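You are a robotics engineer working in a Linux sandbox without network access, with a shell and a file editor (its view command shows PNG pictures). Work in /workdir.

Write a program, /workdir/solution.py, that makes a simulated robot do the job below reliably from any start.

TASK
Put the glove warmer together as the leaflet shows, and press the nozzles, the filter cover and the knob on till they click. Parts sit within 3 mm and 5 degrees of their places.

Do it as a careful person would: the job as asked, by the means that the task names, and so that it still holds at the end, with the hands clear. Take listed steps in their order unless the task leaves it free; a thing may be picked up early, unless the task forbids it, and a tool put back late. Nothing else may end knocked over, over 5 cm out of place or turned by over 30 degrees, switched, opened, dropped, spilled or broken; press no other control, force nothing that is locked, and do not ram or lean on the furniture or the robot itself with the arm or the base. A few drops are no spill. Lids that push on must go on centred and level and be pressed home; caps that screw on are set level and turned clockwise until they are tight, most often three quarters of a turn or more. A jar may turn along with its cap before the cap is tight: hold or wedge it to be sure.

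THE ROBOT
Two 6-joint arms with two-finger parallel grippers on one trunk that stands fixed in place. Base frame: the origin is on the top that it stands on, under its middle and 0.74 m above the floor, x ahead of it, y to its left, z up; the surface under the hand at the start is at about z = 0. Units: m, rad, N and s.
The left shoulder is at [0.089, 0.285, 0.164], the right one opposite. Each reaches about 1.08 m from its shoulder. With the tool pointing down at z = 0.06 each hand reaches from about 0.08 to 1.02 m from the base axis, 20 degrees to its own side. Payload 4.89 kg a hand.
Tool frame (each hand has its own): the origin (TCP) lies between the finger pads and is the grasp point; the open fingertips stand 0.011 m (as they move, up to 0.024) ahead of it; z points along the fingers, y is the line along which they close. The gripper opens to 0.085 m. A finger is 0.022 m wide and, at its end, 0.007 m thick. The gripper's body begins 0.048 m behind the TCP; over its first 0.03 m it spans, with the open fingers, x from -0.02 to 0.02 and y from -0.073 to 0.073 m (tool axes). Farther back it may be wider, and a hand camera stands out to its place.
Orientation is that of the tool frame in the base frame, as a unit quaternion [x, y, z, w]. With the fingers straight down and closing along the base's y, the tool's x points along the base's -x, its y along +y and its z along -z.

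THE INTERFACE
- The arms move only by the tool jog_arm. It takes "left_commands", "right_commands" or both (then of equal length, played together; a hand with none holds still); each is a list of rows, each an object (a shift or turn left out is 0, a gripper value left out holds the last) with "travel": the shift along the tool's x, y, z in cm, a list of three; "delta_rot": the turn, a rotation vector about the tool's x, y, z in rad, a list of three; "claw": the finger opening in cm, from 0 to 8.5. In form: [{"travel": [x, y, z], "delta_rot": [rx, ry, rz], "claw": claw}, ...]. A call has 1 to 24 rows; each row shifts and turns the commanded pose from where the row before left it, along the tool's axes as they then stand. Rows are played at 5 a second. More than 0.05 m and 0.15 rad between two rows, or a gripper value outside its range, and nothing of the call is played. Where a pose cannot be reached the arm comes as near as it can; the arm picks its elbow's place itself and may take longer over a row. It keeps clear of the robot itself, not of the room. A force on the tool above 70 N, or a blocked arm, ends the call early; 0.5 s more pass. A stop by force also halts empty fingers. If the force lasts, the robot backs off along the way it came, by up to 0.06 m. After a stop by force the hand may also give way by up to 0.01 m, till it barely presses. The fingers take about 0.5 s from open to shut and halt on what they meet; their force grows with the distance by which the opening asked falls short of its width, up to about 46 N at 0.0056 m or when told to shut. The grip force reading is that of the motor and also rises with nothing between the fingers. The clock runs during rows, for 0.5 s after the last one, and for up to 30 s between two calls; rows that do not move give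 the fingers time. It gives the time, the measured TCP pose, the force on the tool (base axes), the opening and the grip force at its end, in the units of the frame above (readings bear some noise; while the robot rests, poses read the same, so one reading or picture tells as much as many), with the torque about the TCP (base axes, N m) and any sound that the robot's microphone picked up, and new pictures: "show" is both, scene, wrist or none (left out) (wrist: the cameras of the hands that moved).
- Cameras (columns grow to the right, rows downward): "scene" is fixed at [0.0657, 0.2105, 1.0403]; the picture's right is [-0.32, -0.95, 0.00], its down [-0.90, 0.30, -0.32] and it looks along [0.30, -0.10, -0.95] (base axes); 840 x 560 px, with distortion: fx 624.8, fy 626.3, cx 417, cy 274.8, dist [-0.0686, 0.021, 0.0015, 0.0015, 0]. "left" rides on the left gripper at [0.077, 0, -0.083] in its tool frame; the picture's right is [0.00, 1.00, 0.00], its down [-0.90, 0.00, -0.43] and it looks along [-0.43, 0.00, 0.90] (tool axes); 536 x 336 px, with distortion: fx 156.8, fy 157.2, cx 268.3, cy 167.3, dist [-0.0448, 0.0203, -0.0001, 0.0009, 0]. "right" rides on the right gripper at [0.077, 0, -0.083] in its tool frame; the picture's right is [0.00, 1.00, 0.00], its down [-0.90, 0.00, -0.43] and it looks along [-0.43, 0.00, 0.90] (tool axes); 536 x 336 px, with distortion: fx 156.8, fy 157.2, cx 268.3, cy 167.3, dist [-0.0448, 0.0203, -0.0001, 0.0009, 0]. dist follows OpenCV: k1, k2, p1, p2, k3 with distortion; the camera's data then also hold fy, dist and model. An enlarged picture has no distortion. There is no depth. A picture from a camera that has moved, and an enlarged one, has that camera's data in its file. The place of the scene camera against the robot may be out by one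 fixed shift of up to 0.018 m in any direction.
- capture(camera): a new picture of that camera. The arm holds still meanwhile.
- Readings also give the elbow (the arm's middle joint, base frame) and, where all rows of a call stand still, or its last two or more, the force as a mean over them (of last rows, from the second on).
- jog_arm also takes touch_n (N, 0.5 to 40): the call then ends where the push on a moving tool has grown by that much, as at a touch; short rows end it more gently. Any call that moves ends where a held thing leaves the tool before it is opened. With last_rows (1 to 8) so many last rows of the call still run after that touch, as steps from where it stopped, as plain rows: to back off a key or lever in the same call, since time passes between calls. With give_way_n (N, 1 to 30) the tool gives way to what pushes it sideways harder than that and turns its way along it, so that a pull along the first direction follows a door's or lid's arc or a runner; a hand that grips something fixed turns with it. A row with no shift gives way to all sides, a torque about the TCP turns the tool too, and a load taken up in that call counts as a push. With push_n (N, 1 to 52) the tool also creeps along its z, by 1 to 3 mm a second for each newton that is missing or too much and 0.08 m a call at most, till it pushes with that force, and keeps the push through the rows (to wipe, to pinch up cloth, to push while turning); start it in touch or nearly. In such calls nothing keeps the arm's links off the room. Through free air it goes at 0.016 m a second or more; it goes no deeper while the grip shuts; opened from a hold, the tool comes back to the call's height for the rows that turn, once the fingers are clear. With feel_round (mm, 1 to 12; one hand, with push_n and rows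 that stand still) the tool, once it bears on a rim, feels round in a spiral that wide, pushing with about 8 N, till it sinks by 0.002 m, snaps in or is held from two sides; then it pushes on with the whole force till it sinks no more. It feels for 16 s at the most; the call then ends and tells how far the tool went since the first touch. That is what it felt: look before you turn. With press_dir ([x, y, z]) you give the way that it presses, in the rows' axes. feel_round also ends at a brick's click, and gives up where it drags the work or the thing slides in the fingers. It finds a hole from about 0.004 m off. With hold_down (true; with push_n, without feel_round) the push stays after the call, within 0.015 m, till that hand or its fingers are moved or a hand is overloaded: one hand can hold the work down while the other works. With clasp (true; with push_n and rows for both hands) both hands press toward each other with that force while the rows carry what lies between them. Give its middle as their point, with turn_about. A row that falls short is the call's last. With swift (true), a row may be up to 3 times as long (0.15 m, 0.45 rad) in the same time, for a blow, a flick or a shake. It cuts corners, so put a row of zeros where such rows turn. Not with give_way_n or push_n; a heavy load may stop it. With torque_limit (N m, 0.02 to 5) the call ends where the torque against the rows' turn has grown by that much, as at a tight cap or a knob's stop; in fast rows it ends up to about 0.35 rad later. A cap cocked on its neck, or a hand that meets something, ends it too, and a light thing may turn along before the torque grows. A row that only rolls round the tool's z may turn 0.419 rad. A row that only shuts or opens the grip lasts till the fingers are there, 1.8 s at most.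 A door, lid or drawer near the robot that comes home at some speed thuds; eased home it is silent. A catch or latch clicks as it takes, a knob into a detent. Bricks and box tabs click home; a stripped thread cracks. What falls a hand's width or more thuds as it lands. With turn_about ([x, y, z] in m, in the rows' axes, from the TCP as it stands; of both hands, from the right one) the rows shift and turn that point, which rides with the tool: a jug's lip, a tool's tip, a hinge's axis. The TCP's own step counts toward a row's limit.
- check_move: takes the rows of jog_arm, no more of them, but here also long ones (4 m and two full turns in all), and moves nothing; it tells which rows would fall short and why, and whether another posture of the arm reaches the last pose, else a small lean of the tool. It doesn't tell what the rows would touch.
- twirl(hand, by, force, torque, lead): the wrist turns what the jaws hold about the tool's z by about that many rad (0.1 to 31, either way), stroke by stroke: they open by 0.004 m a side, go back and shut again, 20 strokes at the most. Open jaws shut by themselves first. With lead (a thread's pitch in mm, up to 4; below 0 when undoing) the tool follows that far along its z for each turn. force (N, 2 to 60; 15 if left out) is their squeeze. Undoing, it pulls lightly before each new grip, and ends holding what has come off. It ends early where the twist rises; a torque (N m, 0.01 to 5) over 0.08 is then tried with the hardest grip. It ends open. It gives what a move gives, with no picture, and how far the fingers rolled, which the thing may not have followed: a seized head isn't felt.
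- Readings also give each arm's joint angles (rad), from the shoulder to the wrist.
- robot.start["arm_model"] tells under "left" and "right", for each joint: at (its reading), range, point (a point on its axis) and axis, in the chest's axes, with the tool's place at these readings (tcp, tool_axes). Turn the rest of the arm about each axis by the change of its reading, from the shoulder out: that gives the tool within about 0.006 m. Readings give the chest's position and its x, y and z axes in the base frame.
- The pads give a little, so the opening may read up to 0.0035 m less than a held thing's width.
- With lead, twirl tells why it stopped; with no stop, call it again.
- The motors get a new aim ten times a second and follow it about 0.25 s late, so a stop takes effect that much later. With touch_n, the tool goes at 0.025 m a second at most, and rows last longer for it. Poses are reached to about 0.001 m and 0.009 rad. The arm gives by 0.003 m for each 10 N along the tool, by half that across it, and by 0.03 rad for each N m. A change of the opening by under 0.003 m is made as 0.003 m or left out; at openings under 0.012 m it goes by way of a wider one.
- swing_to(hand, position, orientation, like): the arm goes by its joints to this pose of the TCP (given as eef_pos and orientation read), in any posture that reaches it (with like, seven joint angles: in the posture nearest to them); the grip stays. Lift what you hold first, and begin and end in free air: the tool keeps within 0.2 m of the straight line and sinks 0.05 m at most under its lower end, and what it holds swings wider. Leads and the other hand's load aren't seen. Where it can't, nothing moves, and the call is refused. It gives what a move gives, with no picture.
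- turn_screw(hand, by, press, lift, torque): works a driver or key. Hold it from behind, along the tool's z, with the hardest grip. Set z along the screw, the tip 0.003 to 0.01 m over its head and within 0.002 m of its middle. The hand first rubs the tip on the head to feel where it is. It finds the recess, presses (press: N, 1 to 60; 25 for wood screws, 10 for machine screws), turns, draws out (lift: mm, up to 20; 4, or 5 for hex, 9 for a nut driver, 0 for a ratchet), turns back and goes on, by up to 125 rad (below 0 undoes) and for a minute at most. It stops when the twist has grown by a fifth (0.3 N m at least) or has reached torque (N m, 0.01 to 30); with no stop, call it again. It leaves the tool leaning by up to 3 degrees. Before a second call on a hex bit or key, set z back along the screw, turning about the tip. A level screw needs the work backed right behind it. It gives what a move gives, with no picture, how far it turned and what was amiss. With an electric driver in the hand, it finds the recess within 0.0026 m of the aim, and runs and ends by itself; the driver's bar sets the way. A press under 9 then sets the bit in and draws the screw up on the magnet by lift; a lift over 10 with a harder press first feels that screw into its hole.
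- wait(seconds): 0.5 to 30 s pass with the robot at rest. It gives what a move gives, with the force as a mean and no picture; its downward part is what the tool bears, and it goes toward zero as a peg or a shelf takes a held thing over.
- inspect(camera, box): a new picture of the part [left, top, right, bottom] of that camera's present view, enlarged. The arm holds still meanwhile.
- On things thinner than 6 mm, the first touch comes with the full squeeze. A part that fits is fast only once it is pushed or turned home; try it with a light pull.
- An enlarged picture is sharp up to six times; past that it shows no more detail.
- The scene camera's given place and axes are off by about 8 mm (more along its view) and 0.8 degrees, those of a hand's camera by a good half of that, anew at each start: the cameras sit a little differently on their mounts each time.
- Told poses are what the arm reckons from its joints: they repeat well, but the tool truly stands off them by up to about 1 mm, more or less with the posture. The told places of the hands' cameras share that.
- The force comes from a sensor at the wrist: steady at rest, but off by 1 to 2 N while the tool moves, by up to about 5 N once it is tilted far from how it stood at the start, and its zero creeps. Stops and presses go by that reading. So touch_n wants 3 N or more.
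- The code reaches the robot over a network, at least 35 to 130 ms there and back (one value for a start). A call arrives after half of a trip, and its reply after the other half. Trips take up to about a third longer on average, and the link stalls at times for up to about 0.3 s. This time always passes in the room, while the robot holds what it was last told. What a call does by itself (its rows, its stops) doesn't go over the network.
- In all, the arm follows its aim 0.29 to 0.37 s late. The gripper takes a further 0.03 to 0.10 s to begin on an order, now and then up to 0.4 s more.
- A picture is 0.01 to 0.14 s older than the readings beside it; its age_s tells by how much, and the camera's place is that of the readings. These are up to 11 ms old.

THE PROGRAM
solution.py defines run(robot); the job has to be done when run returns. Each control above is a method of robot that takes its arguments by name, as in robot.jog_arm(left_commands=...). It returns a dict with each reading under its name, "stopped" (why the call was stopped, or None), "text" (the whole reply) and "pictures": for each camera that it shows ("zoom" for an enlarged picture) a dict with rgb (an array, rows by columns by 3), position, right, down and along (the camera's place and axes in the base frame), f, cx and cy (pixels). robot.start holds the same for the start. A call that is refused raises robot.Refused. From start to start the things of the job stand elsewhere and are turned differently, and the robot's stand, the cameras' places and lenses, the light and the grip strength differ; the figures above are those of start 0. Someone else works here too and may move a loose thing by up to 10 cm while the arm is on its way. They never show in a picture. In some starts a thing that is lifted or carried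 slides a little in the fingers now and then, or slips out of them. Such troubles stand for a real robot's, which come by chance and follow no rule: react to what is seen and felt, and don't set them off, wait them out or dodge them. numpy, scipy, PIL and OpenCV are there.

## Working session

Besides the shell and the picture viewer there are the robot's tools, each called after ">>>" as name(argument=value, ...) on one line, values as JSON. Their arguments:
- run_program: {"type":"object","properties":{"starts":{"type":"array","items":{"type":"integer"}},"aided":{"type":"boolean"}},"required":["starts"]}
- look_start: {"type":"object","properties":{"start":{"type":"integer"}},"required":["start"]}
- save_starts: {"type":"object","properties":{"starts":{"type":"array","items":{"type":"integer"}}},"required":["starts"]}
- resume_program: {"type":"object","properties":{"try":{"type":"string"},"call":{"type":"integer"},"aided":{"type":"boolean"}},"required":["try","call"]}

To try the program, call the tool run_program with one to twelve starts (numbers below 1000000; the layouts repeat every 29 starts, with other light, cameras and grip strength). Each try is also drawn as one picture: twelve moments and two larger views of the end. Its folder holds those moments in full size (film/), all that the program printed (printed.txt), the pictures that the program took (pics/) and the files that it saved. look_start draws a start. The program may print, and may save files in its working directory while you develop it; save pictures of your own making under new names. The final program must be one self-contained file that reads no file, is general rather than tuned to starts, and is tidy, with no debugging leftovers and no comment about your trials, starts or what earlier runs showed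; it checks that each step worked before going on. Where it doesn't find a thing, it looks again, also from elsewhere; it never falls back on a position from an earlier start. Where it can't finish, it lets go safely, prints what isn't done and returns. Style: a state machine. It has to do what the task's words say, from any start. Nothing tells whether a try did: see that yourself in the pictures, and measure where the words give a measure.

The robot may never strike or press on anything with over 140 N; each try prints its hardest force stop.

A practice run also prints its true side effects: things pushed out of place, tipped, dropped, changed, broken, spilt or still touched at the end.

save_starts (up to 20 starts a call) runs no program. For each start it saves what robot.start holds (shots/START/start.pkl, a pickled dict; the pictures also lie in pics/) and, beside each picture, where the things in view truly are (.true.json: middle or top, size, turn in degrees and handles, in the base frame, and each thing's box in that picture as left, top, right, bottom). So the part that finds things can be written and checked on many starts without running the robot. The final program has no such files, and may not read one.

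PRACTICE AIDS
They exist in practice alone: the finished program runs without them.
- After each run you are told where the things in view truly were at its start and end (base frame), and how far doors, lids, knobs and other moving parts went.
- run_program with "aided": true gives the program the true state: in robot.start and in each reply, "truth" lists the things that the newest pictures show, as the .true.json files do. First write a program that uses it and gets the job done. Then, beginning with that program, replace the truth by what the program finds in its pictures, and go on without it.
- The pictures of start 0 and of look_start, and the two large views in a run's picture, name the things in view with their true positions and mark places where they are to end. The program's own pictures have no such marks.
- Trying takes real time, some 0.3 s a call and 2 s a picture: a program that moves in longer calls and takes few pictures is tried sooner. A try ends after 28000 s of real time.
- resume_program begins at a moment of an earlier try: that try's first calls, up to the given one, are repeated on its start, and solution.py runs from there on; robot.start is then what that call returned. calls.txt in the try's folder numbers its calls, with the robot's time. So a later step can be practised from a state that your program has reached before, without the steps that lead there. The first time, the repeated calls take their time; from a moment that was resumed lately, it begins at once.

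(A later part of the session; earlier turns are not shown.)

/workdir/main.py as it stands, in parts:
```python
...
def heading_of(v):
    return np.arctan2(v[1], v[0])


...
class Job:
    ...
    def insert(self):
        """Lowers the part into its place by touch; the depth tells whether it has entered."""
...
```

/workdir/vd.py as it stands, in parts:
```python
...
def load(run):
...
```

```bash
cd /workdir && head -40 runs/031_start83/log.txt; echo ------; head -40 runs/031_start88/log.txt
```

```text
wake [1-2] t=3.2 cpu 0.0 
    #15 base(4) sup 0.91 sight 1.00 moved -1.9 2.4 yaw -98.99 | err 1.1 0.4 yaw -99.0 cam -0.8 0.8 5.0 0.4 0.3 0.2
    #15 long tube sup 0.43 sight 0.31 moved 18.7 2.7 0.0 tilt 0.0 | err 190.7 -466.3 0.0 tilt 0
    #15 long tube sup 0.48 sight 0.15 moved 25.0 0.9 0.0 tilt 0.0 | err 233.0 -248.1 0.0 tilt 0
    #15 long tube sup 0.39 sight 0.22 moved 46.3 1.1 0.0 tilt 0.0 | err 246.3 -455.9 0.0 tilt 0
    #15 long tube sup 0.48 sight 1.00 moved 5.9 -6.7 0.0 tilt 0.0 | err -49.1 -30.7 0.0 tilt 0
    #15 short tube sup 0.53 sight 0.20 moved 21.9 1.1 0.0 tilt 0.0 | err 364.9 -229.9 -0.5 tilt 0
    #15 orange nozzle sup 0.42 sight 1.00 moved -12.2 3.4 0.0 tilt 0.0 | err 154.8 269.4 6.0 tilt 0
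    #15 orange nozzle sup 0.42 sight 1.00 moved 13.4 2.2 0.0 tilt 0.0 | err 124.4 364.2 6.0 tilt 0
    #15 orange nozzle sup 0.44 sight 0.85 moved 12.7 -1.6 0.0 tilt 0.0 | err 295.7 256.4 6.0 tilt 0
    #15 orange nozzle sup 0.39 sight 0.67 moved 4.1 4.2 0.0 tilt 0.0 | err 119.1 266.2 6.0 tilt 0
survey [3-15] t=19.9 cpu 5.3 
calibrate: there is no room to look at the base
recover [19-21] t=37.9 cpu 0.1 
    #33 base(4) sup 0.90 sight 1.00 moved -2.0 2.7 yaw -99.06 | err 1.0 0.7 yaw -99.0 cam -0.8 1.1 4.8 0.4 0.3 0.3
    #33 long tube sup 0.52 sight 0.57 moved -17.4 -6.4 0.0 tilt 0.0 | err 254.6 -371.4 0.0 tilt 0
    #33 long tube sup 0.58 sight 0.28 moved 32.1 1.6 0.0 tilt 0.0 | err 216.1 -467.4 0.0 tilt 0
    #33 long tube sup 0.49 sight 0.57 moved 10.6 5.7 0.0 tilt 0.0 | err 254.6 -371.3 0.0 tilt 0
    #33 long tube sup 0.47 sight 0.15 moved 21.9 1.0 0.0 tilt 0.0 | err 233.9 -248.0 0.0 tilt 0
    #33 long tube sup 0.39 sight 0.24 moved -6.5 -12.0 0.0 tilt 0.0 | err 193.5 -289.0 0.0 tilt 0
    #33 short tube sup 0.36 sight 0.35 moved -3.3 -0.4 0.0 tilt 0.0 | err 399.7 -423.4 -0.5 tilt 0
    #33 short tube sup 0.40 sight 0.23 moved 22.7 1.2 0.0 tilt 0.0 | err 365.7 -229.8 -0.5 tilt 0
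    #33 orange nozzle sup 0.44 sight 1.00 moved 2.3 1.2 0.0 tilt 0.0 | err 153.3 267.2 6.0 tilt 0
    #33 orange nozzle sup 0.52 sight 0.67 moved 4.5 5.4 0.0 tilt 0.0 | err 119.5 267.4 6.0 tilt 0
    #33 drip tray sup 0.49 sight 0.46 moved -6.7 -2.4 0.0 tilt 0.0 | err 7.3 -16.4 -0.0 tilt 0
    #33 drip tray sup 0.39 sight 0.99 moved 7.5 -2.9 0.0 tilt 0.0 | err 53.5 -20.9 0.0 tilt 0
    #33 filter cover sup 0.59 sight 0.09 moved -17.2 4.2 0.0 tilt 0.0 | err 296.8 -554.8 0.0 tilt 0
    #45 base(8) sup 0.93 sight 1.00 moved -1.8 2.9 yaw -99.09 | err 1.2 0.9 yaw -99.0 cam -0.9 0.8 5.0 0.4 0.3 0.3
    #45 long tube sup 0.55 sight 1.00 moved 1.8 -13.5 0.0 tilt 0.0 | err 14.8 34.5 0.0 tilt 0
    #45 short tube sup 0.59 sight 0.91 moved 5.7 -0.5 0.0 tilt 0.0 | err 84.7 80.5 -0.5 tilt 0
survey [22-45] t=76.6 cpu 11.1 
    #62 base(5) sup 0.93 sight 1.00 moved -0.4 -0.0 yaw -98.89 | err 0.8 0.8 yaw -99.0 cam -1.2 1.1 5.4 0.5 0.4 0.0
    #80 base(5) sup 0.94 sight 1.00 moved -1.2 -0.5 yaw -99.13 | err -0.4 0.3 yaw -99.0 cam 3.3 -1.9 5.5 0.1 -0.1 0.3
calibrate [46-80] t=149.1 cpu 3.6 
take_stock [81-87] t=159.9 cpu 2.2 
plan [88-87] t=159.9 cpu 0.3 == air filter left cost 1.9 lean 40 pick 160 at [0.197 0.513 0.   ] 
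    #91 base(1) sup 0.00 sight 0.00 moved 0.0 0.0 yaw -99.13 | err -0.4 0.3 yaw -99.0
    #93 air filter sup 1.00 sight 1.00 moved -0.6 0.4 0.0 tilt 0.0 | err -0.6 0.8 0.0 tilt 0
    STILL?
    #97 air filter sup 0.90 sight 1.00 moved -0.1 0.0 0.0 tilt 0.0 | err -0.7 0.9 0.0 tilt 0
------
wake [1-2] t=3.3 cpu 0.0 
    #15 base(4) sup 0.93 sight 1.00 moved 2.0 5.5 yaw -81.97 | err 2.0 0.5 yaw -82.0 cam -1.6 3.0 10.9 0.0 0.4 0.3
    #15 drip tray sup 0.36 sight 1.00 moved -3.6 -1.4 0.0 tilt 0.0 | err -0.6 -31.4 0.0 tilt 0
    #15 drip tray sup 0.39 sight 0.89 moved -0.9 -2.8 0.0 tilt 0.0 | err -25.9 -20.8 0.0 tilt 0
    #15 drip tray sup 0.36 sight 1.00 moved -0.4 -0.8 0.0 tilt 0.0 | err 30.6 21.2 0.0 tilt 0
    #15 drip tray sup 0.49 sight 0.76 moved 1.4 2.9 0.0 tilt 0.0 | err -23.6 24.9 0.0 tilt 0
survey [3-15] t=20.6 cpu 4.4 
    #32 base(5) sup 0.27 sight 1.00 moved -5.2 6.0 yaw -82.45 | err -77.2 19.4 yaw -81.0 cam 4.6 -3.1 9.4 -0.3 0.2 0.7
calibrate: the views of the base don't agree
recover [33-36] t=67.9 cpu 0.1 
    #48 base(4) sup 0.91 sight 1.00 moved 0.7 0.2 yaw -80.58 | err 2.7 0.2 yaw -81.0 cam -1.1 2.7 10.7 0.0 0.4 0.1
    #48 drip tray sup 0.36 sight 1.00 moved -3.1 -0.8 0.0 tilt 0.0 | err -0.1 -30.8 0.0 tilt 0
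    #48 drip tray sup 0.39 sight 1.00 moved -0.5 -2.5 0.0 tilt 0.0 | err 2.5 31.5 0.0 tilt 0
    #48 drip tray sup 0.38 sight 0.89 moved -0.7 -3.0 0.0 tilt 0.0 | err -25.7 -21.0 0.0 tilt 0
    #48 drip tray sup 0.46 sight 0.76 moved 1.5 7.4 0.0 tilt 0.0 | err -23.5 25.4 0.0 tilt 0
survey [37-48] t=83.3 cpu 4.2 
    #64 base(5) sup 0.96 sight 0.96 moved -0.6 -0.1 yaw -80.82 | err 2.1 0.0 yaw -81.0 cam -1.5 3.1 11.2 0.1 0.3 0.4
    #82 base(5) sup 0.94 sight 0.91 moved -1.7 0.5 yaw -80.68 | err 0.4 0.5 yaw -81.0 cam 6.1 -1.8 5.8 0.8 0.2 0.0
calibrate [49-82] t=151.0 cpu 2.8 
    #89 drip tray sup 0.41 sight 1.00 moved -1.6 -3.3 0.0 tilt 0.0 | err 1.4 26.7 0.0 tilt 0
    #89 drip tray sup 0.39 sight 1.00 moved -4.0 12.1 0.0 tilt 0.0 | err -1.0 -21.9 0.0 tilt 0
    #89 drip tray sup 0.40 sight 0.86 moved -1.4 -0.5 0.0 tilt 0.0 | err -26.4 -22.5 0.0 tilt 0
    #89 drip tray sup 0.47 sight 0.75 moved 1.1 6.8 0.0 tilt 0.0 | err -23.9 24.8 0.0 tilt 0
take_stock [83-89] t=162.8 cpu 2.2 
plan [90-89] t=162.8 cpu 0.8 == air filter left cost 1.5 lean 20 pick 140 at [0.288 0.517 0.   ] 
    #93 base(1) sup 0.00 sight 0.00 moved 0.0 0.0 yaw -80.68 | err 0.4 0.5 yaw -81.0
    #95 air filter sup 1.00 sight 1.00 moved -0.3 0.5 0.0 tilt 0.0 | err -0.5 0.1 0.0 tilt 0
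    STILL?
    #101 air filter sup 1.00 sight 1.00 moved -0.2 0.3 0.0 tilt 0.0 | err -0.6 0.4 0.0 tilt 0
grasp [96-103] t=184.5 cpu 0.1 gap 0.0455
    #107 base(1) sup 0.92 sight 0.46 moved 0.1 -0.1 yaw -80.68 | err 0.5 0.4 yaw -81.0
    #109 air filter sup 0.98 sight 0.75 moved 0.1 -0.3 -0.0 tilt 0.3 | err -0.2 0.7 -0.4 tilt 0
    #116 base(1) sup 0.81 sight 0.55 moved -0.0 0.2 yaw -80.67 | err 0.5 0.6 yaw -81.0
insert [110-116] t=201.7 cpu 0.1 off -0.2 -0.3 -0.0 rot -0.1 -0.2 0.0 F [-1.3  1.6  0.8] -> PRESS
    peak [-6.6, 5.5, 19.7] at 0.4 -0.1 -0.2 end 0.4 -0.1 -0.2 4 False
press [117-120] t=206.9 cpu 0.0 off 0.2 -0.3 -0.1 rot 0.2 0.3 0.0 F [-0.9  1.8  1.3] -> RELEASE
    #124 air filter sup 0.98 sight 1.00 moved -0.1 -0.1 0.0 tilt 0.0 | err 0.2 0.7 -0.0 tilt 0
plan [125-124] t=210.7 cpu 0.5 == filter cover left cost 1.5 lean 0 pick 120 at [0.385 0.51  0.   ] 
    #128 base(1) sup 0.00 sight 0.00 moved 0.0 0.0 yaw -80.68 | err 0.5 0.4 yaw -81.0
    #130 filter cover sup 0.97 sight 1.00 moved -0.4 0.3 0.0 tilt 0.0 | err 0.2 0.3 0.0 tilt 0
```

```bash
cd /workdir && cat src/p7_job.py
```

```text
# ---------------------------------------------------------------------------------------------
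# The job
# ---------------------------------------------------------------------------------------------
# Views of the table from above all that stands on it: (x, y) looked at, heading and lean in degrees.
OVERVIEW = {"right": (((0.3, -0.24), 230, 0), ((0.3, -0.08), 260, 0), ((0.3, 0.08), 270, 0), ((0.3, 0.26), 240, 20)),
            "left": (((0.3, 0.46), 180, 30), ((0.28, 0.44), 90, 10))}
SECOND_LOOK = {"right": (((0.42, -0.3), 300, 0), ((0.2, -0.2), 160, 0), ((0.4, -0.05), 200, 10), ((0.3, 0.1), 160, 10)),
               "left": (((0.42, 0.5), 290, 0), ((0.25, 0.52), 200, 0), ((0.4, 0.28), 160, 10), ((0.24, 0.25), 180, 0))}
WIDE, CLOSE = box_corners((-0.22, 0.26), (-0.16, 0.2), (0, 0.06)), box_corners((-0.08, 0.08), (-0.08, 0.08), (0, 0.08))
# Views of the base that tell how a camera is mounted: x on the base, distance, heading and lean.
MOUNTING_VIEWS = ((0, 0.27, 180, 10), (0.06, 0.17, 200, 0), (0.05, 0.19, 100, 45), (-0.03, 0.18, 20, 10),
                  (-0.02, 0.2, 280, 40))
OVER_LEAFLET, OVER_TUBES, OVER_BASE = 0.28, 0.17, 0.08
TOUCH, FIRM_TOUCH, PUSH, PRESS_IN_GRIP, PRESS_ON_TOP = 4, 7, 14, 35, 60  # N
NUDGES = np.vstack([np.zeros(3), 0.0016 * circle(6)])  # where to feel for a place that has been missed
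MOST_MISHAPS, MOST_PRESSES = 4, 3
PATIENCE, TROUBLE_TOLL = 200, 5  # the states that one step may take, and how many a trouble counts for


class State(Enum):
    WAKE = auto()
    SURVEY = auto()
    CALIBRATE = auto()
    TAKE_STOCK = auto()
    PLAN = auto()
    MAKE_ROOM = auto()
    SEARCH = auto()
    APPROACH = auto()
    GRASP = auto()
    CARRY = auto()
    ALIGN = auto()
    INSERT = auto()
    SET_DOWN = auto()
    PRESS = auto()
    RELEASE = auto()
    VERIFY = auto()
    PRESS_TOP = auto()
    INSPECT = auto()
    RECOVER = auto()
    DIVERT = auto()
    LET_GO = auto()
    FINISH = auto()
    DONE = auto()


class Job:
    """The state machine: each state is a method that does its share and returns the next state."""

    def __init__(self, robot):
        self.refusal, self.arms, self.world = robot.Refused, Arms(robot), World()
        self.eyes, self.planner = Eyes(self.arms, self.world), Planner(self.world)
        self.overview, self.move = [], None
        self.held = None  # the frame of the part in the tool frame, while it is held
        self.goal = None  # the tool pose that seats it
        self.calibrated = self.base_lost = False
        self.lost_near = None  # where something was last seen before it went missing
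        self.sought_in_vain = None  # the kinds that the last search didn't find
        self.effort = Counter()  # the states spent on each step
        self.searches = 0
        self.mishaps = 0  # troubles since the part in hand was picked up
        self.presses = 0  # presses on its top since it was put in

    def run(self):
        state = State.WAKE
        while state is not State.DONE:
            self.effort[self.next_step()] += 1
            if self.effort[self.next_step()] > PATIENCE:
                state = State.FINISH
            try:
                state = getattr(self, state.name.lower())()
            except (Trouble, self.refusal) as trouble:
                print(f"{state.name.lower()}: {trouble}")
                self.effort[self.next_step()] += TROUBLE_TOLL
                self.mishaps += 1
                state = State.DONE if state is State.FINISH else State.RECOVER

    # Helpers -----------------------------------------------------------------------------------
    def is_done(self, step):
        part = self.world.part_at(step)
        return part is not None and (part.clicked or not step.clicks)

    def next_step(self):
        return next((step for step in STEPS if not self.is_done(step)), None)

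    def forget(self, part, dropped=False):
        self.world.parts.remove(part)
        self.lost_near = part.middle
        if not dropped:
            self.world.lost.append(part)

    def grip_of(self, hand, opening):
        holding = self.held is not None and hand == self.move.hand
        return grip_on(self.move.part.kind, self.held) if holding else Grip(opening)

    def space(self, hand, floor=0.0):
        return Space(hand, self.world.obstacles(self.carried()), self.arms.joints(OTHER[hand]), floor)

    def rise(self, hand, height):
        """Lifts a hand straight up by that much, or as far as it has room."""
        tools = np.array([lifted(self.arms.tool(hand), by) for by in np.linspace(0, height, 12)])
        free = self.space(hand).room_at(tools, self.grip_of(hand, self.arms.opening(hand)))[1]
        clear = np.cumprod(free > max(min(free[0], 0) - 0.003, -0.5)).sum()
        if clear > 1:
            self.arms.line(hand, tools[clear - 1], 0.02)

    def go(self, hand, goal, opening=FULL_OPENING, floor=0.0):
        """Takes a hand to a posture by a clear way; empty fingers end at the given opening."""
        arms = self.arms
        grip = self.grip_of(hand, min(opening, arms.opening(hand)))
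        if grip.load is None and opening < arms.opening(hand) - 0.003:
            arms.set_opening(hand, opening)
        if np.abs(goal - arms.joints(hand)).max() > 0.01:
            if floor > lowest_point(arms.tool(hand), grip):
                self.rise(hand, floor - lowest_point(arms.tool(hand), grip) + 0.01)
                floor = min(floor, lowest_point(arms.tool(hand), grip))
            way = self.space(hand, floor).route(arms.joints(hand), goal, grip)
            if way is None:
                self.planner.shunned[hand].append(goal)
                raise NoWay("there is no clear way")
            stopped = arms.travel(hand, way)
            if stopped or np.abs(goal - arms.joints(hand)).max() > 0.1:
                self.planner.shunned[hand].append(goal)
                raise Trouble(stopped or "the arm fell short")
        if grip.load is None and opening > arms.opening(hand) + 0.003:
            arms.set_opening(hand, opening)

    def reach(self, tool, opening=FULL_OPENING):
        self.park(OTHER[self.move.hand])
        self.go(self.move.hand, backward(self.move.hand, tool)[0][0], opening)

    def park(self, hand, floor=0.0):
        self.go(hand, PARK[hand], floor=floor)

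    def views_of(self, hand, target, distance, heading, lean, regions, floor):
        """A view of each region from one viewpoint; none if there is no room for it."""
        posture = self.planner.viewpoint(hand, self.grip_of(hand, FULL_OPENING), target, distance, heading, lean, floor)
        if posture is None:
            return []
        self.park(OTHER[hand], floor)
        try:
            self.go(hand, posture, floor=floor)
        except NoWay:
            return []
        return [self.eyes.look(hand, points) for points in regions]

    def table_views(self, hand, viewpoints, distance, floor, regions=(WIDE,)):
        return [view for (x, y), heading, lean in viewpoints for view in self.views_of(
            hand, vec(x, y, 0), distance, heading, lean, [points + (x, y, 0) for points in regions], floor)]

    def check_base(self, view):
        if self.eyes.base_is_gone(view):
            self.base_lost, self.lost_near = not self.eyes.follow_base([view]), self.world.base[:3, 3]
            raise Trouble("the base has been moved")

    def review(self, view):
        """Checks that all in a view is still where it was."""
        self.check_base(view)
        gone = [part for part in self.world.parts
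                if not part.clicked and part not in self.carried() and self.eyes.is_gone(view, part)]
        for part in gone:
            self.forget(part)
        if gone:
            self.eyes.find_parts([view], fallen=True)
            raise Trouble(f"the {gone[0].kind.name} has been moved")

    def shun(self, hand):
        """Makes the planner avoid the posture that a hand is in."""
        self.planner.shunned[hand].append(self.arms.joints(hand))

    def carried(self):
        return [] if self.held is None else [self.move.part]

    def is_holding(self):
        return self.held is not None and self.arms.opening(self.move.hand) > 2 * self.move.part.kind.radius - 0.008

    def follow_part(self):
        """Checks that the held part is still between the fingers, and notes where it is now."""
        if not self.is_holding():
            raise Trouble(f"the {self.move.part.kind.name} isn't between the fingers")
        self.move.part.frame = self.arms.tool(self.move.hand) @ self.held

    def lower(self, goal, above):
        """Lowers the held part toward a goal till it touches; returns how far over it the tool ends."""
        arms, (_, hand, part, step, _, _) = self.arms, self.move
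        if not arms.line(hand, lifted(goal, above), 0.005, rest=2, touch_n=FIRM_TOUCH):
            arms.settle(hand, lifted(goal, above))
        for force in (TOUCH, FIRM_TOUCH, PUSH):
            touched = arms.line(hand, lifted(goal, -0.006), 0.002, rest=0, touch_n=force)
            self.follow_part()
            if not touched:
                raise Trouble(f"the {part.kind.name} meets nothing")
            height = (arms.tool(hand) - goal)[2, 3]
            on_rim = height > step.mouth - step.seat - 0.003  # a push there could wedge it
            if height < step.proud or on_rim and force == FIRM_TOUCH:
                break
        return height

    def touch_top(self, part, stroke):
        """Sets the shut fingers of a hand on top of a part; returns the tool pose that was expected for it."""
        arms = self.arms
        choice = self.planner.fingertips_on(part, stroke, {hand: arms.joints(hand) for hand in HANDS})
        if choice is None:
            raise Trouble(f"there is no room over the {part.kind.name}")
        hand, tool = choice
        self.move = Move(0, hand, part, part.step, None, None)
        self.reach(lifted(tool, 0.04), 0)
        arms.clicked = False
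        arms.line(hand, lifted(tool, 0.015), 0.005, rest=2, touch_n=FIRM_TOUCH)
        arms.line(hand, lifted(tool, -0.006), 0.002, rest=0, touch_n=TOUCH)
        return tool

    def press_down(self, hand, most, deepest):
        """Presses down, step by step, till it clicks or the force or the depth is reached."""
        arms = self.arms
        start, at_rest = arms.tool(hand), arms.force(hand)
        for _ in range(40):
            push, moved = arms.force(hand) - at_rest, (arms.tool(hand) - start)[:3, 3]
            if arms.clicked or push[2] > most or -moved[2] > deepest:
                break
            sideways = np.clip(0.00005 * push - 0.7 * moved, -0.001, 0.001) * (1, 1, 0)
            aim = shifted(arms.aim[hand], sideways - 0.002 * EZ)
            if arms.follow(hand, [aim] * 2):
                break
            arms.aim[hand] = aim
        return arms.clicked

    # States ------------------------------------------------------------------------------------
    def wake(self):
        """Lifts both hands, and brings the arms into the posture that the planner reckons with."""
        for hand in HANDS:
            self.arms.line(hand, lifted(self.arms.aim[hand], max(0.42 - self.arms.aim[hand][2, 3], 0)))
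        for hand in HANDS:
            if np.abs(backward(hand, self.arms.tool(hand))[0][0] - self.arms.joints(hand))[:5].max() > 0.3:
                self.arms.swing(hand, PARK[hand])
        return State.SURVEY

    def survey(self):
        """Finds the base, the leaflet and the tall parts from above, so that the arms can keep clear of them."""
        world, self.overview = self.world, []
        for viewpoints in (OVERVIEW["right"], SECOND_LOOK["right"]):
            self.overview += self.table_views("right", viewpoints, 0.42, OVER_LEAFLET)
            world.parts, world.cups = [], []
            world.base = self.eyes.find_base(self.overview, CAMERA_SLACK)
            world.leaflet = self.eyes.find_leaflet(self.overview)
            if world.base is not None and world.leaflet is not None:
                self.eyes.find_parts(self.overview)
                if not set(TUBES) & set(world.missing()):
                    break
        if world.base is None or world.leaflet is None:
            raise Trouble("the base or the leaflet isn't in sight")
        return State.CALIBRATE

    def calibrate(self):
        """Finds how each hand's camera is mounted, from views all round the base."""
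        world = self.world
        floor = OVER_TUBES if set(TUBES) & set(world.missing()) else OVER_BASE
        for hand, slack in (("right", (0.005, 0.03)), ("left", (0.001, 0.003))):
            camera, views = self.eyes.cameras[hand], []
            corners = apply(world.base, box_corners((-0.14, 0.14), (-0.065, 0.065), (DECK, SOCKET_TOP)))
            for x, distance, heading, lean in MOUNTING_VIEWS:
                target = apply(world.base, vec(x, 0, DECK))
                views += self.views_of(hand, target, distance + floor - OVER_BASE, heading, lean, [corners], floor)
            if len(views) < 3:
                raise Trouble("there is no room to look at the base")
            before = camera.correction
            result = self.eyes.fit_base(views, world.base, (0, 0), slack, 0.016, CAMERA_SLACK)
            if result.support < 0.78:
                camera.correction = before
                raise Trouble("the views of the base don't agree")
            world.move_base(result.frame)
        return State.TAKE_STOCK

    def take_stock(self):
        """Finds all the parts, with the cameras as they truly sit."""
        views = self.overview + self.table_views("left", OVERVIEW["left"], 0.38, OVER_TUBES)
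        self.world.parts, self.world.cups, self.calibrated = [], [], True
        self.eyes.find_parts(views)
        return State.PLAN

    def plan(self):
        """Decides what brings the job on from here."""
        step, missing = self.next_step(), self.world.missing()
        if step is None:
            return State.INSPECT
        if self.base_lost or missing and missing != self.sought_in_vain:
            return State.SEARCH
        if self.held is not None:
            return State.CARRY if self.move.step in (step, None) and self.mishaps < MOST_MISHAPS else State.DIVERT
        if self.world.part_at(step):
            return State.PRESS_TOP
        if not self.world.loose(step.kind):
            return State.SEARCH
        self.move = self.planner.move_for(step)
        return State.APPROACH if self.move else State.MAKE_ROOM

    def make_room(self):
        """With no grip to be had, the part is sought anew; if it turns up in the same place, it is dragged."""
        part = self.world.loose(self.next_step().kind)[-1]
        confirmed = self.lost_near is not None and norm(part.middle - self.lost_near) < 0.01
        self.lost_near = None
        self.world.lost.clear()
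        if confirmed and not (part.kind in TUBES and part.upright):
            stroke = self.planner.way_out(part)
            self.touch_top(part, stroke)
            hand = self.move.hand
            self.arms.line(hand, shifted(self.arms.tool(hand), stroke - 0.0015 * EZ), 0.005, touch_n=PUSH)
            self.rise(hand, 0.04)
        self.forget(part, dropped=True)
        return State.SEARCH

    def search(self):
        """Looks for what is lost, first near where it was, then all over the table; each time from other sides."""
        world, veer = self.world, 50 * self.searches
        self.searches += 1
        hands = sorted(HANDS, key=lambda hand: (not self.move or hand != self.move.hand) == (self.held is None))
        floor = OVER_LEAFLET if self.base_lost else OVER_TUBES
        rounds = [(hand, viewpoints[hand], (WIDE,)) for viewpoints in (SECOND_LOOK, OVERVIEW) for hand in hands]
        if self.lost_near is not None:
            rounds.insert(0, (hands[0], [(self.lost_near[:2], heading, 10) for heading in (180, 280)], (WIDE, CLOSE)))
        for hand, viewpoints, regions in rounds:
            viewpoints = [(spot, heading + veer, lean) for spot, heading, lean in viewpoints]
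            views = self.table_views(hand, viewpoints, floor + 0.16, floor, regions)
            if views and self.base_lost:
                self.base_lost = not self.eyes.follow_base(views)
            if views and not self.base_lost:
                self.eyes.find_parts(views, fallen=self.lost_near is not None)
                if not world.missing():
                    return State.PLAN
        self.sought_in_vain = world.missing()
        self.eyes.ruled_out.clear()
        raise Trouble(f"the {'base' if self.base_lost else world.missing()[0].name} isn't in sight")

    def approach(self):
        """Brings the hand over the part, and checks that it and all round it are where they were."""
        hand, part = self.move.hand, self.move.part
        self.reach(clear_above(part.frame @ self.move.pick, part), 2 * part.kind.radius + PICK_PLAY)
        self.review(self.eyes.look(hand))
        planned = part.foot
        for _ in range(12):
            was, result = part.foot, self.eyes.locate(hand, part)
            if not convincing(result, support=-1):
                self.shun(hand)
                raise Trouble(f"the {part.kind.name} can't be seen from here")
            if not convincing(result):
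                self.forget(part)
                self.eyes.ruled_out.append(part)
                raise Trouble(f"the {part.kind.name} isn't where it was")
            if norm(part.foot - was) < 0.003:
                return State.GRASP if norm(part.foot - planned) < 0.008 else State.PLAN
        raise Trouble(f"the {part.kind.name} doesn't lie still")

    def grasp(self):
        """Takes the part and lifts it; the opening tells whether it is held."""
        arms, hand, part = self.arms, self.move.hand, self.move.part
        tool, width = part.frame @ self.move.pick, 2 * part.kind.radius
        above = clear_above(tool, part)
        arms.line(hand, above)
        stopped = arms.line(hand, tool, 0.005, touch_n=FIRM_TOUCH)
        if stopped and norm((arms.tool(hand) - tool)[:3, 3]) > 0.004:
            self.shun(hand)
            raise Trouble(f"something is in the fingers' way to the {part.kind.name}")
        arms.settle(hand, tool)
        if not self.eyes.is_still_there(hand, part):
            self.shun(hand)
            raise Trouble(f"the {part.kind.name} isn't between the open fingers")
        arms.set_opening(hand, 0)
        if abs(arms.opening(hand) - width) > 0.005:
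            arms.set_opening(hand, np.clip(arms.opening(hand) + PUT_PLAY, width + PICK_PLAY, FULL_OPENING))
            raise Trouble(f"the fingers haven't taken the {part.kind.name}")
        self.held, self.mishaps = inverse(arms.tool(hand)) @ part.frame, 0
        self.held[1, 3] -= apply(self.held, self.move.pick[2, 3] * EZ)[1]  # the pads centre it
        if arms.line(hand, above, 0.012):
            raise Trouble(f"the {part.kind.name} didn't come along")
        return State.CARRY

    def carry(self):
        """Takes the part to where the camera sees its place."""
        self.follow_part()
        move = self.move
        put = self.planner.put_for(move, self.held, self.arms.joints(move.hand))
        if put is None:
            raise Trouble(f"there is no room to put the {move.part.kind.name} down")
        self.reach(lookout(put, move.step))
        return State.ALIGN

    def align(self):
        """Measures the place and the part in one camera, so that the camera's own errors cancel."""
        _, hand, part, step, place, _ = self.move
        self.arms.rest()
        self.follow_part()
        if step:
            place = self.eyes.locate_place(hand, step)
            if place is None:
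                self.review(self.eyes.look(hand))
                self.shun(hand)
                raise Trouble(f"the place of the {part.kind.name} can't be made out")
        if not self.eyes.locate_held(hand, part) and step:
            self.shun(hand)
            raise Trouble(f"the {part.kind.name} can't be made out between the fingers")
        self.held = inverse(self.arms.tool(hand)) @ part.frame
        axes = swing_between(part.axis, place[:3, 2]) @ part.frame[:3, :3]
        if part.kind is TRAY:
            axes = turn(wrap(2 * (heading_of(place[:3, 0]) - heading_of(axes[:, 0]))) / 2 * EZ) @ axes
        self.goal = pose(place[:3, 3], axes) @ inverse(self.held)
        if np.any(np.greater(gap_between(lookout(self.goal, step), self.arms.tool(hand)), (0.015, 0.1))):
            return State.CARRY
        return State.INSERT if step else State.SET_DOWN

    def insert(self):
        """Lowers the part into its place by touch; the depth tells whether it has entered."""
        _, hand, part, step, _, _ = self.move
        above, self.arms.clicked = step.mouth - step.seat + 0.004, False
        self.arms.line(hand, lifted(self.goal, above + 0.016), rest=0)
        for nudge in NUDGES if self.mishaps else NUDGES[:1]:
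            height = self.lower(shifted(self.goal, nudge), above)
            if height < step.proud:
                self.goal = shifted(self.goal, nudge)
                if step.seat < DECK + 0.006:  # it might as well have come to rest on the bare deck
                    self.check_base(self.eyes.look(hand))
                return State.PRESS
            above = max(above, height + 0.003)
        raise Trouble(f"the {part.kind.name} doesn't go in")

    def set_down(self):
        """Stands or lays the part on the table."""
        arms, hand = self.arms, self.move.hand
        arms.line(hand, lifted(self.goal, 0.024), 0.005, rest=2, touch_n=FIRM_TOUCH)
        for force in (TOUCH, FIRM_TOUCH):
            arms.line(hand, lifted(self.goal, -0.015), 0.002, rest=0, touch_n=force)
            self.follow_part()
            if (arms.tool(hand) - self.goal)[2, 3] < 0.012:
                return State.RELEASE
        self.planner.taken_places.append(self.move.place)
        self.mishaps = max(self.mishaps, MOST_MISHAPS)
        raise Trouble(f"something is in the way of the {self.move.part.kind.name}")

    def press(self):
        """Presses the part home while it is still held."""
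        _, hand, part, step, _, _ = self.move
        proud = max((self.arms.tool(hand) - self.goal)[2, 3], 0)
        part.clicked = self.press_down(hand, PRESS_IN_GRIP if step.clicks else PUSH, proud + 0.003) and step.clicks
        self.arms.line(hand, self.arms.tool(hand), 0.003, rest=2)
        return State.RELEASE

    def release(self):
        """Lets go and lifts the hand clear."""
        _, hand, part, step, _, _ = self.move
        self.arms.set_opening(hand, 2 * part.kind.radius + PUT_PLAY)
        part.frame, part.step, self.held, self.presses = self.goal @ self.held, step, None, 0
        self.arms.line(hand, clear_above(self.goal, part), 0.02)
        return State.VERIFY

    def verify(self):
        """Looks whether the part has stayed where it was put."""
        _, hand, part, step, _, _ = self.move
        for _ in range(2):
            if convincing(self.eyes.locate(hand, part, 0.005)):
                if not step or norm((part.frame - self.world.place_of(step))[:2, 3]) < 0.005:
                    return State.PLAN
            self.rise(hand, 0.03)
        if part.clicked:
            part.frame = self.world.place_of(step)
            return State.PLAN
        self.forget(part)
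        raise Trouble(f"the {part.kind.name} isn't where it was put")

    def press_top(self):
        """Presses a part that hasn't clicked yet with the shut fingers."""
        arms, part = self.arms, self.world.part_at(self.next_step())
        self.presses += 1
        if self.presses > MOST_PRESSES:
            part.step = None
            raise Trouble(f"the {part.kind.name} has to be put on anew")
        tool, hand = self.touch_top(part, np.zeros(3)), self.move.hand
        part.clicked = self.press_down(hand, PRESS_ON_TOP, (arms.tool(hand) - tool)[2, 3] + 0.005)
        arms.line(hand, lifted(tool, 0.04), 0.01)
        arms.set_opening(hand, 2 * part.kind.radius + PUT_PLAY)
        return State.VERIFY

    def inspect(self):
        """Takes a last look at the whole."""
        for view in self.table_views(self.move.hand, [(self.world.base[:2, 3], 180, 10)], 0.38, OVER_BASE):
            self.review(view)
        return State.FINISH

    def recover(self):
        """Gets the hands clear, and notes if a part has slipped out of them."""
        self.arms.rest()
        if not self.calibrated:
            for hand in HANDS:
                self.park(hand, OVER_LEAFLET)
            return State.SURVEY
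        if self.move is None:
            return State.PLAN
        hand, part = self.move.hand, self.move.part
        if self.held is not None and not self.is_holding():
            part.frame, self.held = self.arms.tool(hand) @ self.held, None
            self.forget(part, dropped=True)
        if lowest_point(self.arms.tool(hand), Grip(0)) < OVER_TUBES + 0.05:
            self.rise(hand, 0.06)
        return State.PLAN

    def divert(self):
        """Chooses a place on the table for a part in hand that can't go where it should."""
        place = self.planner.place_aside(self.move, self.held, self.arms.joints(self.move.hand))
        if place is None or self.mishaps >= 2 * MOST_MISHAPS:
            return State.LET_GO
        self.move = self.move._replace(step=None, place=place)
        return State.CARRY

    def let_go(self):
        """Lowers the held part on to whatever is under it."""
        arms, hand, part = self.arms, self.move.hand, self.move.part
        above = arms.tool(hand)
        arms.line(hand, lifted(above, -0.01 - lowest_point(above, self.grip_of(hand, 0))), 0.005, touch_n=TOUCH)
        arms.set_opening(hand, 2 * part.kind.radius + PUT_PLAY)
        part.frame, self.held = arms.tool(hand) @ self.held, None
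        self.forget(part, dropped=True)
        arms.line(hand, above, 0.02)
        return State.PLAN

    def finish(self):
        """Tells how far the job has got, lets go of what is held, and parks the hands."""
        undone = [step.kind.name for step in STEPS if not self.is_done(step)]
        print(f"Not done: {', '.join(undone)}." if undone else "The glove warmer is put together.")
        if self.is_holding():
            self.let_go()
        for hand in HANDS:
            self.park(hand, OVER_BASE)
        return State.DONE


def run(robot):
    Job(robot).run()
```

```bash
cd /workdir && cat > w/c1.py <<'E'
import sys; sys.path.insert(0,'/workdir')
import pickle,numpy as np
from main import *
S=pickle.load(open('runs/031_start83/snaps.pkl','rb'))
for s in S[:24]:
    print(s['call'],s['hand'],s['caller'], None if s['leaflet'] is None else (s['leaflet'][:3,3].round(3),np.degrees(heading_of(s['leaflet'][:3,0])).round(1)), [(n,f[:3,3].round(3).tolist()) for n,f,_,_ in s['parts']] if s['call'] in(18,17,16,48,49) else len(s['parts']))
E
python3 w/c1.py; cat src/p5_eyes.py
```

```text
6 right ['survey', 'table_views', 'views_of'] None 0
9 right ['survey', 'table_views', 'views_of'] None 0
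12 right ['survey', 'table_views', 'views_of'] None 0
15 right ['survey', 'table_views', 'views_of'] None 0
18 right ['g', 'calibrate', 'views_of'] (array([0.136, 0.085, 0.   ]), np.float64(-98.3)) [('long tube', [0.429, 0.39, 0.006]), ('long tube', [0.376, 0.414, 0.006]), ('short tube', [0.233, 0.362, 0.006]), ('short tube', [0.298, 0.372, 0.006]), ('orange nozzle', [0.361, 0.389, 0.0]), ('teal nozzle', [0.111, -0.153, 0.0]), ('air filter', [0.198, 0.513, 0.0]), ('timer knob', [0.296, -0.227, 0.0])]
24 right ['survey', 'table_views', 'views_of'] (array([0.136, 0.085, 0.   ]), np.float64(-98.3)) 8
27 right ['survey', 'table_views', 'views_of'] (array([0.136, 0.085, 0.   ]), np.float64(-98.3)) 8
30 right ['survey', 'table_views', 'views_of'] (array([0.136, 0.085, 0.   ]), np.float64(-98.3)) 8
33 right ['survey', 'table_views', 'views_of'] (array([0.136, 0.085, 0.   ]), np.float64(-98.3)) 8
36 right ['survey', 'table_views', 'views_of'] (array([0.155, 0.197, 0.   ]), np.float64(-97.7)) 9
39 right ['survey', 'table_views', 'views_of'] (array([0.155, 0.197, 0.   ]), np.float64(-97.7)) 9
42 right ['survey', 'table_views', 'views_of'] (array([0.155, 0.197, 0.   ]), np.float64(-97.7)) 9
45 right ['survey', 'table_views', 'views_of'] (array([0.155, 0.197, 0.   ]), np.float64(-97.7)) 9
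48 right ['g', 'calibrate', 'views_of'] (array([0.527, 0.117, 0.   ]), np.float64(-89.2)) [('long tube', [0.429, 0.391, 0.006]), ('long tube', [0.364, 0.382, 0.006]), ('short tube', [0.298, 0.372, 0.006]), ('short tube', [0.233, 0.362, 0.006]), ('orange nozzle', [0.22, -0.091, 0.0]), ('orange nozzle', [0.403, -0.118, 0.0]), ('teal nozzle', [0.111, -0.152, 0.0]), ('teal nozzle', [0.415, -0.054, 0.0]), ('air filter', [0.199, 0.514, 0.0]), ('drip tray', [0.455, 0.039, 0.0]), ('filter cover', [0.379, 0.492, 0.0]), ('timer knob', [0.296, -0.226, 0.0])]
51 right ['g', 'calibrate', 'views_of'] (array([0.527, 0.117, 0.   ]), np.float64(-89.2)) 12
54 right ['g', 'calibrate', 'views_of'] (array([0.527, 0.117, 0.   ]), np.float64(-89.2)) 12
58 right ['g', 'calibrate', 'views_of'] (array([0.527, 0.117, 0.   ]), np.float64(-89.2)) 12
62 right ['g', 'calibrate', 'views_of'] (array([0.527, 0.117, 0.   ]), np.float64(-89.2)) 12
67 left ['g', 'calibrate', 'views_of'] (array([0.527, 0.117, 0.   ]), np.float64(-89.2)) 12
70 left ['g', 'calibrate', 'views_of'] (array([0.527, 0.117, 0.   ]), np.float64(-89.2)) 12
73 left ['g', 'calibrate', 'views_of'] (array([0.527, 0.117, 0.   ]), np.float64(-89.2)) 12
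76 left ['g', 'calibrate', 'views_of'] (array([0.527, 0.117, 0.   ]), np.float64(-89.2)) 12
80 left ['g', 'calibrate', 'views_of'] (array([0.527, 0.117, 0.   ]), np.float64(-89.2)) 12
84 left ['take_stock', 'table_views', 'views_of'] (array([0.527, 0.117, 0.   ]), np.float64(-89.2)) 12


# ---------------------------------------------------------------------------------------------
# Finding things
# ---------------------------------------------------------------------------------------------
CAMERA_SLACK = (0.005,) * 3 + (0.01,) * 3
VIEWS_DOUBT = 0.001  # m by which pictures from afar may disagree
# A held part hasn't slid, has slid a little or has slid far: its odds, and where along the part's
# axis the fit starts, with its slack and reach.
SLIDES = ((1.0, 0, (0.0005, 0.0005, 0.0001, 0.005, 0.006, 0.005), 0.95 * NEAR_REACH),
          (0.9, 0, (0.002, 0.0005, 0.005, 0.005, 0.025, 0.005), 0.008),
          (0.78, 0, (0.008, 0.0005, 0.01, 0.005, 0.12, 0.005), 0.016),
          *((0.75, shift, (0.004, 0.0005, 0.006, 0.005, 0.06, 0.005), 0.008)
            for shift in (-0.01, -0.018, -0.026, 0.01)))
# Parts with like ends but for dark marks on one: the height of that end, and a dark and a bright radius on it.
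MARKED_ENDS = {KNOB: (0, 0.003, 0.008), COVER: (COVER.height, 0.011, 0.014)}


def convincing(result, sight=0.2, support=0.45):
    return result.support > support and result.sight > sight


def surroundings(part, margin):
    return hull_of(part.solid()._replace(margin=margin))


def landmarks(base, spot):
    """Points round the sockets next to a spot on the base, and round the dial if that is the spot."""
    away = norm(vec(*SOCKETS) - spot)
    near = [(*socket, SOCKET_TOP) for socket, distance in zip(SOCKETS, away) if distance <= 1.35 * away.min()]
    return apply(base, np.vstack([circle(12) * 0.03 + centre for centre in near + [(*SHAFT, DECK)] * (spot == SHAFT)]))


def shows_other_end(view, part):
    """Whether the end of a part that faces the camera is plain where it should be marked, or the reverse."""
    facing = unit(view.eye - part.middle) @ part.axis
    if part.kind not in MARKED_ENDS or abs(facing) < 0.5:
        return False
    (marked_end, *radii), end = MARKED_ENDS[part.kind], part.kind.height * (facing > 0)
    dark, bright = (view.sample(view.rgb, view.project(apply(part.frame, circle(24) * radius + end * EZ))[0]).max(1)
                    for radius in radii)
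    return (np.percentile(dark, 20) < 0.8 * np.percentile(bright, 20)) != (end == marked_end)


def guesses(table, kind, fallen):
    """Yields parts where the colours suggest them; a fallen one may lie, lean or be on the deck."""
    attitudes = [(0, CUP_FLOOR if kind in TUBES else 0, 16)]  # tilt in degrees, level and how many to try
    if fallen:
        attitudes.append((0, DECK, 4))
    if fallen and kind is not TRAY:
        attitudes += [(90, 0, 6), (90, DECK, 4), (68, 0, 4), (42, 0, 4)]
    if fallen and kind is COVER:
        attitudes.append((180, 0, 4))
    for tilt, level, count in attitudes:
        attitude = resting(kind, np.radians(tilt), level)
        headings = np.radians(np.arange(0, 180 if tilt == 90 or kind is TRAY else 360 if tilt % 180 else 1, 10))
        for frame, _ in table.search(part_cues(Part(kind, attitude)), headings, count, 0.03, 0.2):
            yield Part(kind, frame @ attitude)


class Eyes:
    """Takes pictures with the hand cameras and keeps the world in step with them."""

    def __init__(self, arms, world):
        self.arms, self.world = arms, world
        self.ruled_out = []  # parts that a closer look hasn't confirmed
        pictures = arms.readings["pictures"]
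        self.cameras = {hand: Camera(inverse(arms.tool(hand)) @ told_frame(pictures[hand]), pictures[hand])
                        for hand in HANDS}

    def look(self, hand, points=None):
        """A view that shows the points, or all that the camera sees."""
        self.arms.rest()
        camera = self.cameras[hand]
        whole = [0, 0, *camera.lens["rgb"].shape[1::-1]]
        box = whole if points is None else camera.box_around(self.arms.tool(hand), points)
        picture = self.arms.robot.inspect(camera=hand, box=box)["pictures"]["zoom"]
        return View(camera, picture, self.arms.opening(hand),
                    [solid for arm in HANDS for solid in arm_solids(arm, self.arms.joints(arm))])

    def fit_base(self, views, base, spot, slack, reach, camera_slack=None):
        areas = [view.open_area(self.world.part_solids() + view.arms) for view in views]
        problem = BASE_SHAPE, base, base @ flat_pose(*spot), (slack[0], slack[0], 0, 0, 0, slack[1]), reach
        if len(views) == 1 and not camera_slack:
            return refit(*views, *areas, *problem)
        return fit(views, areas, *problem, camera_slack or (0,) * 6)

    def area_for(self, view, part):
        """The part of a view where nothing stands in front of a part."""
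        nearer = part.middle + 0.002 * unit(view.eye - part.middle)
        return view.open_area([solid for solid in self.world.solids([part]) + view.arms
                               if distance_to_solid(solid, nearer) < distance_to_solid(solid, part.middle)])

    def fit_part(self, views, part, pivot, slack, reach, sunk=-1, change=pose()):
        """Fits a part, beginning at its frame as altered by `change`."""
        areas = [self.area_for(view, part) for view in views]
        problem = SHAPES[part.kind]._replace(sunk=sunk), part.frame @ change, pivot, slack, reach
        return refit(*views, *areas, *problem) if len(views) == 1 else fit(views, areas, *problem, doubt=VIEWS_DOUBT)

    def fit_standing(self, views, part, reach):
        """Fits a part that stands on a known level."""
        sunk = part.step.mouth - part.step.seat if part.step else CUP_TOP if part.kind in TUBES else -1
        slack = reach, reach, 0, 0, 0, 0.15 if part.kind is TRAY else 0
        return self.fit_part(views, part, pose(part.middle), slack, reach, sunk)

    def fit_resting(self, views, part, reach):
        """Fits a part that stands, or that lies either way round; one that seems propped up may stand after all."""
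        kind = part.kind
        if part.step or kind is TRAY or part.axis[2] > 0.9999:
            return self.fit_standing(views, part, reach)
        slack = reach, reach, reach / 2, 0.12, 0.12, 0.15
        changes = [pose()] if kind in (FILTER, KNOB) else [pose(), end_for_end(kind)]
        lying = max((self.fit_part(views, part, pose(part.middle), slack, reach, change=change) for change in changes),
                    key=lambda result: result.support)
        x, y, z = Part(kind, lying.frame).middle
        if abs(lying.frame[2, 2]) > 0.8:
            level = DECK if z - kind.height / 2 > DECK / 2 else CUP_FLOOR if kind in TUBES else 0
            standing = self.fit_standing(views, Part(kind, flat_pose(x, y, level)), reach)
            if standing.support > lying.support - 0.1:
                return standing
        return lying

    def locate(self, hand, part, reach=0.008):
        """Looks closely at a resting part, and notes where it is if the fit is convincing."""
        view = self.look(hand, surroundings(part, reach))
        result = self.fit_resting([view], part, reach)
        if convincing(result):
            part.frame = result.frame
            if not part.step and shows_other_end(view, part):
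                part.frame = part.frame @ end_for_end(part.kind)
        return result

    def is_still_there(self, hand, part):
        """False if the camera has the part's place in sight, and doesn't show it there."""
        result = self.fit_resting([self.look(hand, surroundings(part, 0.008))], part, 0.005)
        return result.support > 0.5 or result.sight < 0.3

    def locate_held(self, hand, part):
        """Looks how a part lies between the pads, where it can only slide and tilt; False if it isn't there."""
        view = self.look(hand, surroundings(part, 0.008))
        pads = apply(view.tool, (fingertip(2 * part.kind.radius) - 0.008) * EZ)
        across = unit(np.cross(view.tool[:3, 1], part.axis))
        pivot = pose(pads, np.column_stack([across, np.cross(part.axis, across), part.axis]))
        result, best = None, -1
        for odds, shift, slack, reach in SLIDES:
            trial = self.fit_part([view], part, pivot, slack, reach, change=pose(shift * EZ))
            merit = trial.support * trial.sight ** 0.5 * odds
            if merit > best:
                result, best = trial, merit
            if result.support > 0.9 and convincing(result, sight=0.4):
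                break
        if convincing(result):
            part.frame = result.frame
        return convincing(result)

    def locate_place(self, hand, step):
        """Where the foot of the part in this hand has to go, or None if the base isn't where it was."""
        world = self.world
        if step.kind in NOZZLES:
            tube = world.part_at(next(other for other in STEPS if other.kind in TUBES and other.spot == step.spot))
            neck = tube.foot + (tube.kind.height - NECK) * tube.axis
            view = self.look(hand, neck + box_corners(*[(-0.025, 0.025)] * 3))
            result = self.fit_part([view], tube, pose(neck), (0.002, 0.002, 0, 0, 0, 0), 0.005, tube.kind.height - 0.04)
            if not convincing(result, support=0.7):
                return None
            tube.frame = result.frame
            return shifted(tube.frame, (tube.kind.height - NECK) * EZ)
        view = self.look(hand, landmarks(world.base, step.spot))
        result = self.fit_base([view], world.base, step.spot, (0.002, 0.003), 0.005)
        if not convincing(result, 0.04, 0.55):
            return None
        world.move_base(result.frame)
        return world.place_of(step)

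    def is_gone(self, view, part):
        """Whether the view plainly shows something else where a part should be."""
        across, along = np.linspace(-0.6, 0.6, 5) * part.kind.radius, np.linspace(0.3, 0.8, 4) * part.kind.height
        pixels = view.project(apply(part.frame, box_corners(across, across, along)))[0]
        seen = view.sample(self.area_for(view, part), pixels) > 0.99
        colours = ("white", "sheen") if part.kind.colour == "white" else (part.kind.colour,)  # shade tints white
        return (seen.mean() > 0.5 and sum(view.sample(view.mask(name), pixels)[seen].mean() for name in colours) < 0.25
                and not convincing(self.fit_resting([view], part, 0.006)))

    def base_is_gone(self, view):
        """Whether the view has the base's place in sight, and shows there neither it nor a part that sits on it."""
        result = self.fit_base([view], self.world.base, (0, 0), (0.003, 0.01), 0.006)
        return result.sight > 0.15 and result.support < 0.3 and not any(
            convincing(self.fit_standing([view], part, 0.004), 0.5, 0.8) for part in self.world.parts if part.step)

    def follow_base(self, views):
        """Finds a base that has been moved; False if the views don't show it."""
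        base = self.find_base(views)
        if base is not None:
            self.world.move_base(base)
        return base is not None

    def find_base(self, views, camera_slack=None):
        table = TableMap(views, [view.open_area(view.arms) for view in views])
        for frame, _ in table.search(base_cues(), np.radians(np.arange(0, 360, 4)), 1, 0.05, 0.5):
            result = self.fit_base(views, frame, (0, 0), (0.01, 0.05), 0.012, camera_slack)
            if convincing(result):
                return result.frame
        return None

    def find_leaflet(self, views):
        areas = [view.open_area(view.arms) for view in views]
        facing_robot = np.radians(np.arange(-130, -49, 2))
        for frame, _ in TableMap(views, areas).search(leaflet_cues(), facing_robot, 1, 0.05, 0.35):
            return fit(views, areas, LEAFLET_SHAPE, frame, frame, (0.01, 0.01, 0, 0, 0, 0.03), 0.012).frame
        return None

    def find_parts(self, views, fallen=False):
        """Adds the missing parts to the world as far as the views show them, the tall ones first."""
        world = self.world
        known = FIXTURES + world.part_solids() + world.socket_solids() + [world.leaflet_solid()]
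        table = TableMap(views, [view.open_area(known + view.arms) for view in views])
        for kind in sorted(set(world.missing()), key=lambda kind: (-kind.height, kind.name)):
            doubtful = []
            for guess in filter(self.may_be, guesses(table, kind, fallen)):
                result = self.fit_resting(views, guess, 0.01)
                if convincing(result, support=0.8) and self.may_be(Part(kind, result.frame)):
                    world.add(Part(kind, result.frame))
                elif len(views) > 1 and convincing(result, support=0.58 if fallen else 0.45):
                    doubtful.append(result)
            for result in sorted(doubtful, key=lambda result: -result.support):
                if self.may_be(Part(kind, result.frame)):
                    world.add(Part(kind, result.frame))

    def may_be(self, part):
        """Whether such a part is missing and might be there."""
        return part.kind in self.world.missing() and self.world.has_room(part) and not any(
            other.kind is part.kind and norm(other.middle - part.middle) < 0.008 and other.axis @ part.axis > 0.9
            for other in self.ruled_out)
```

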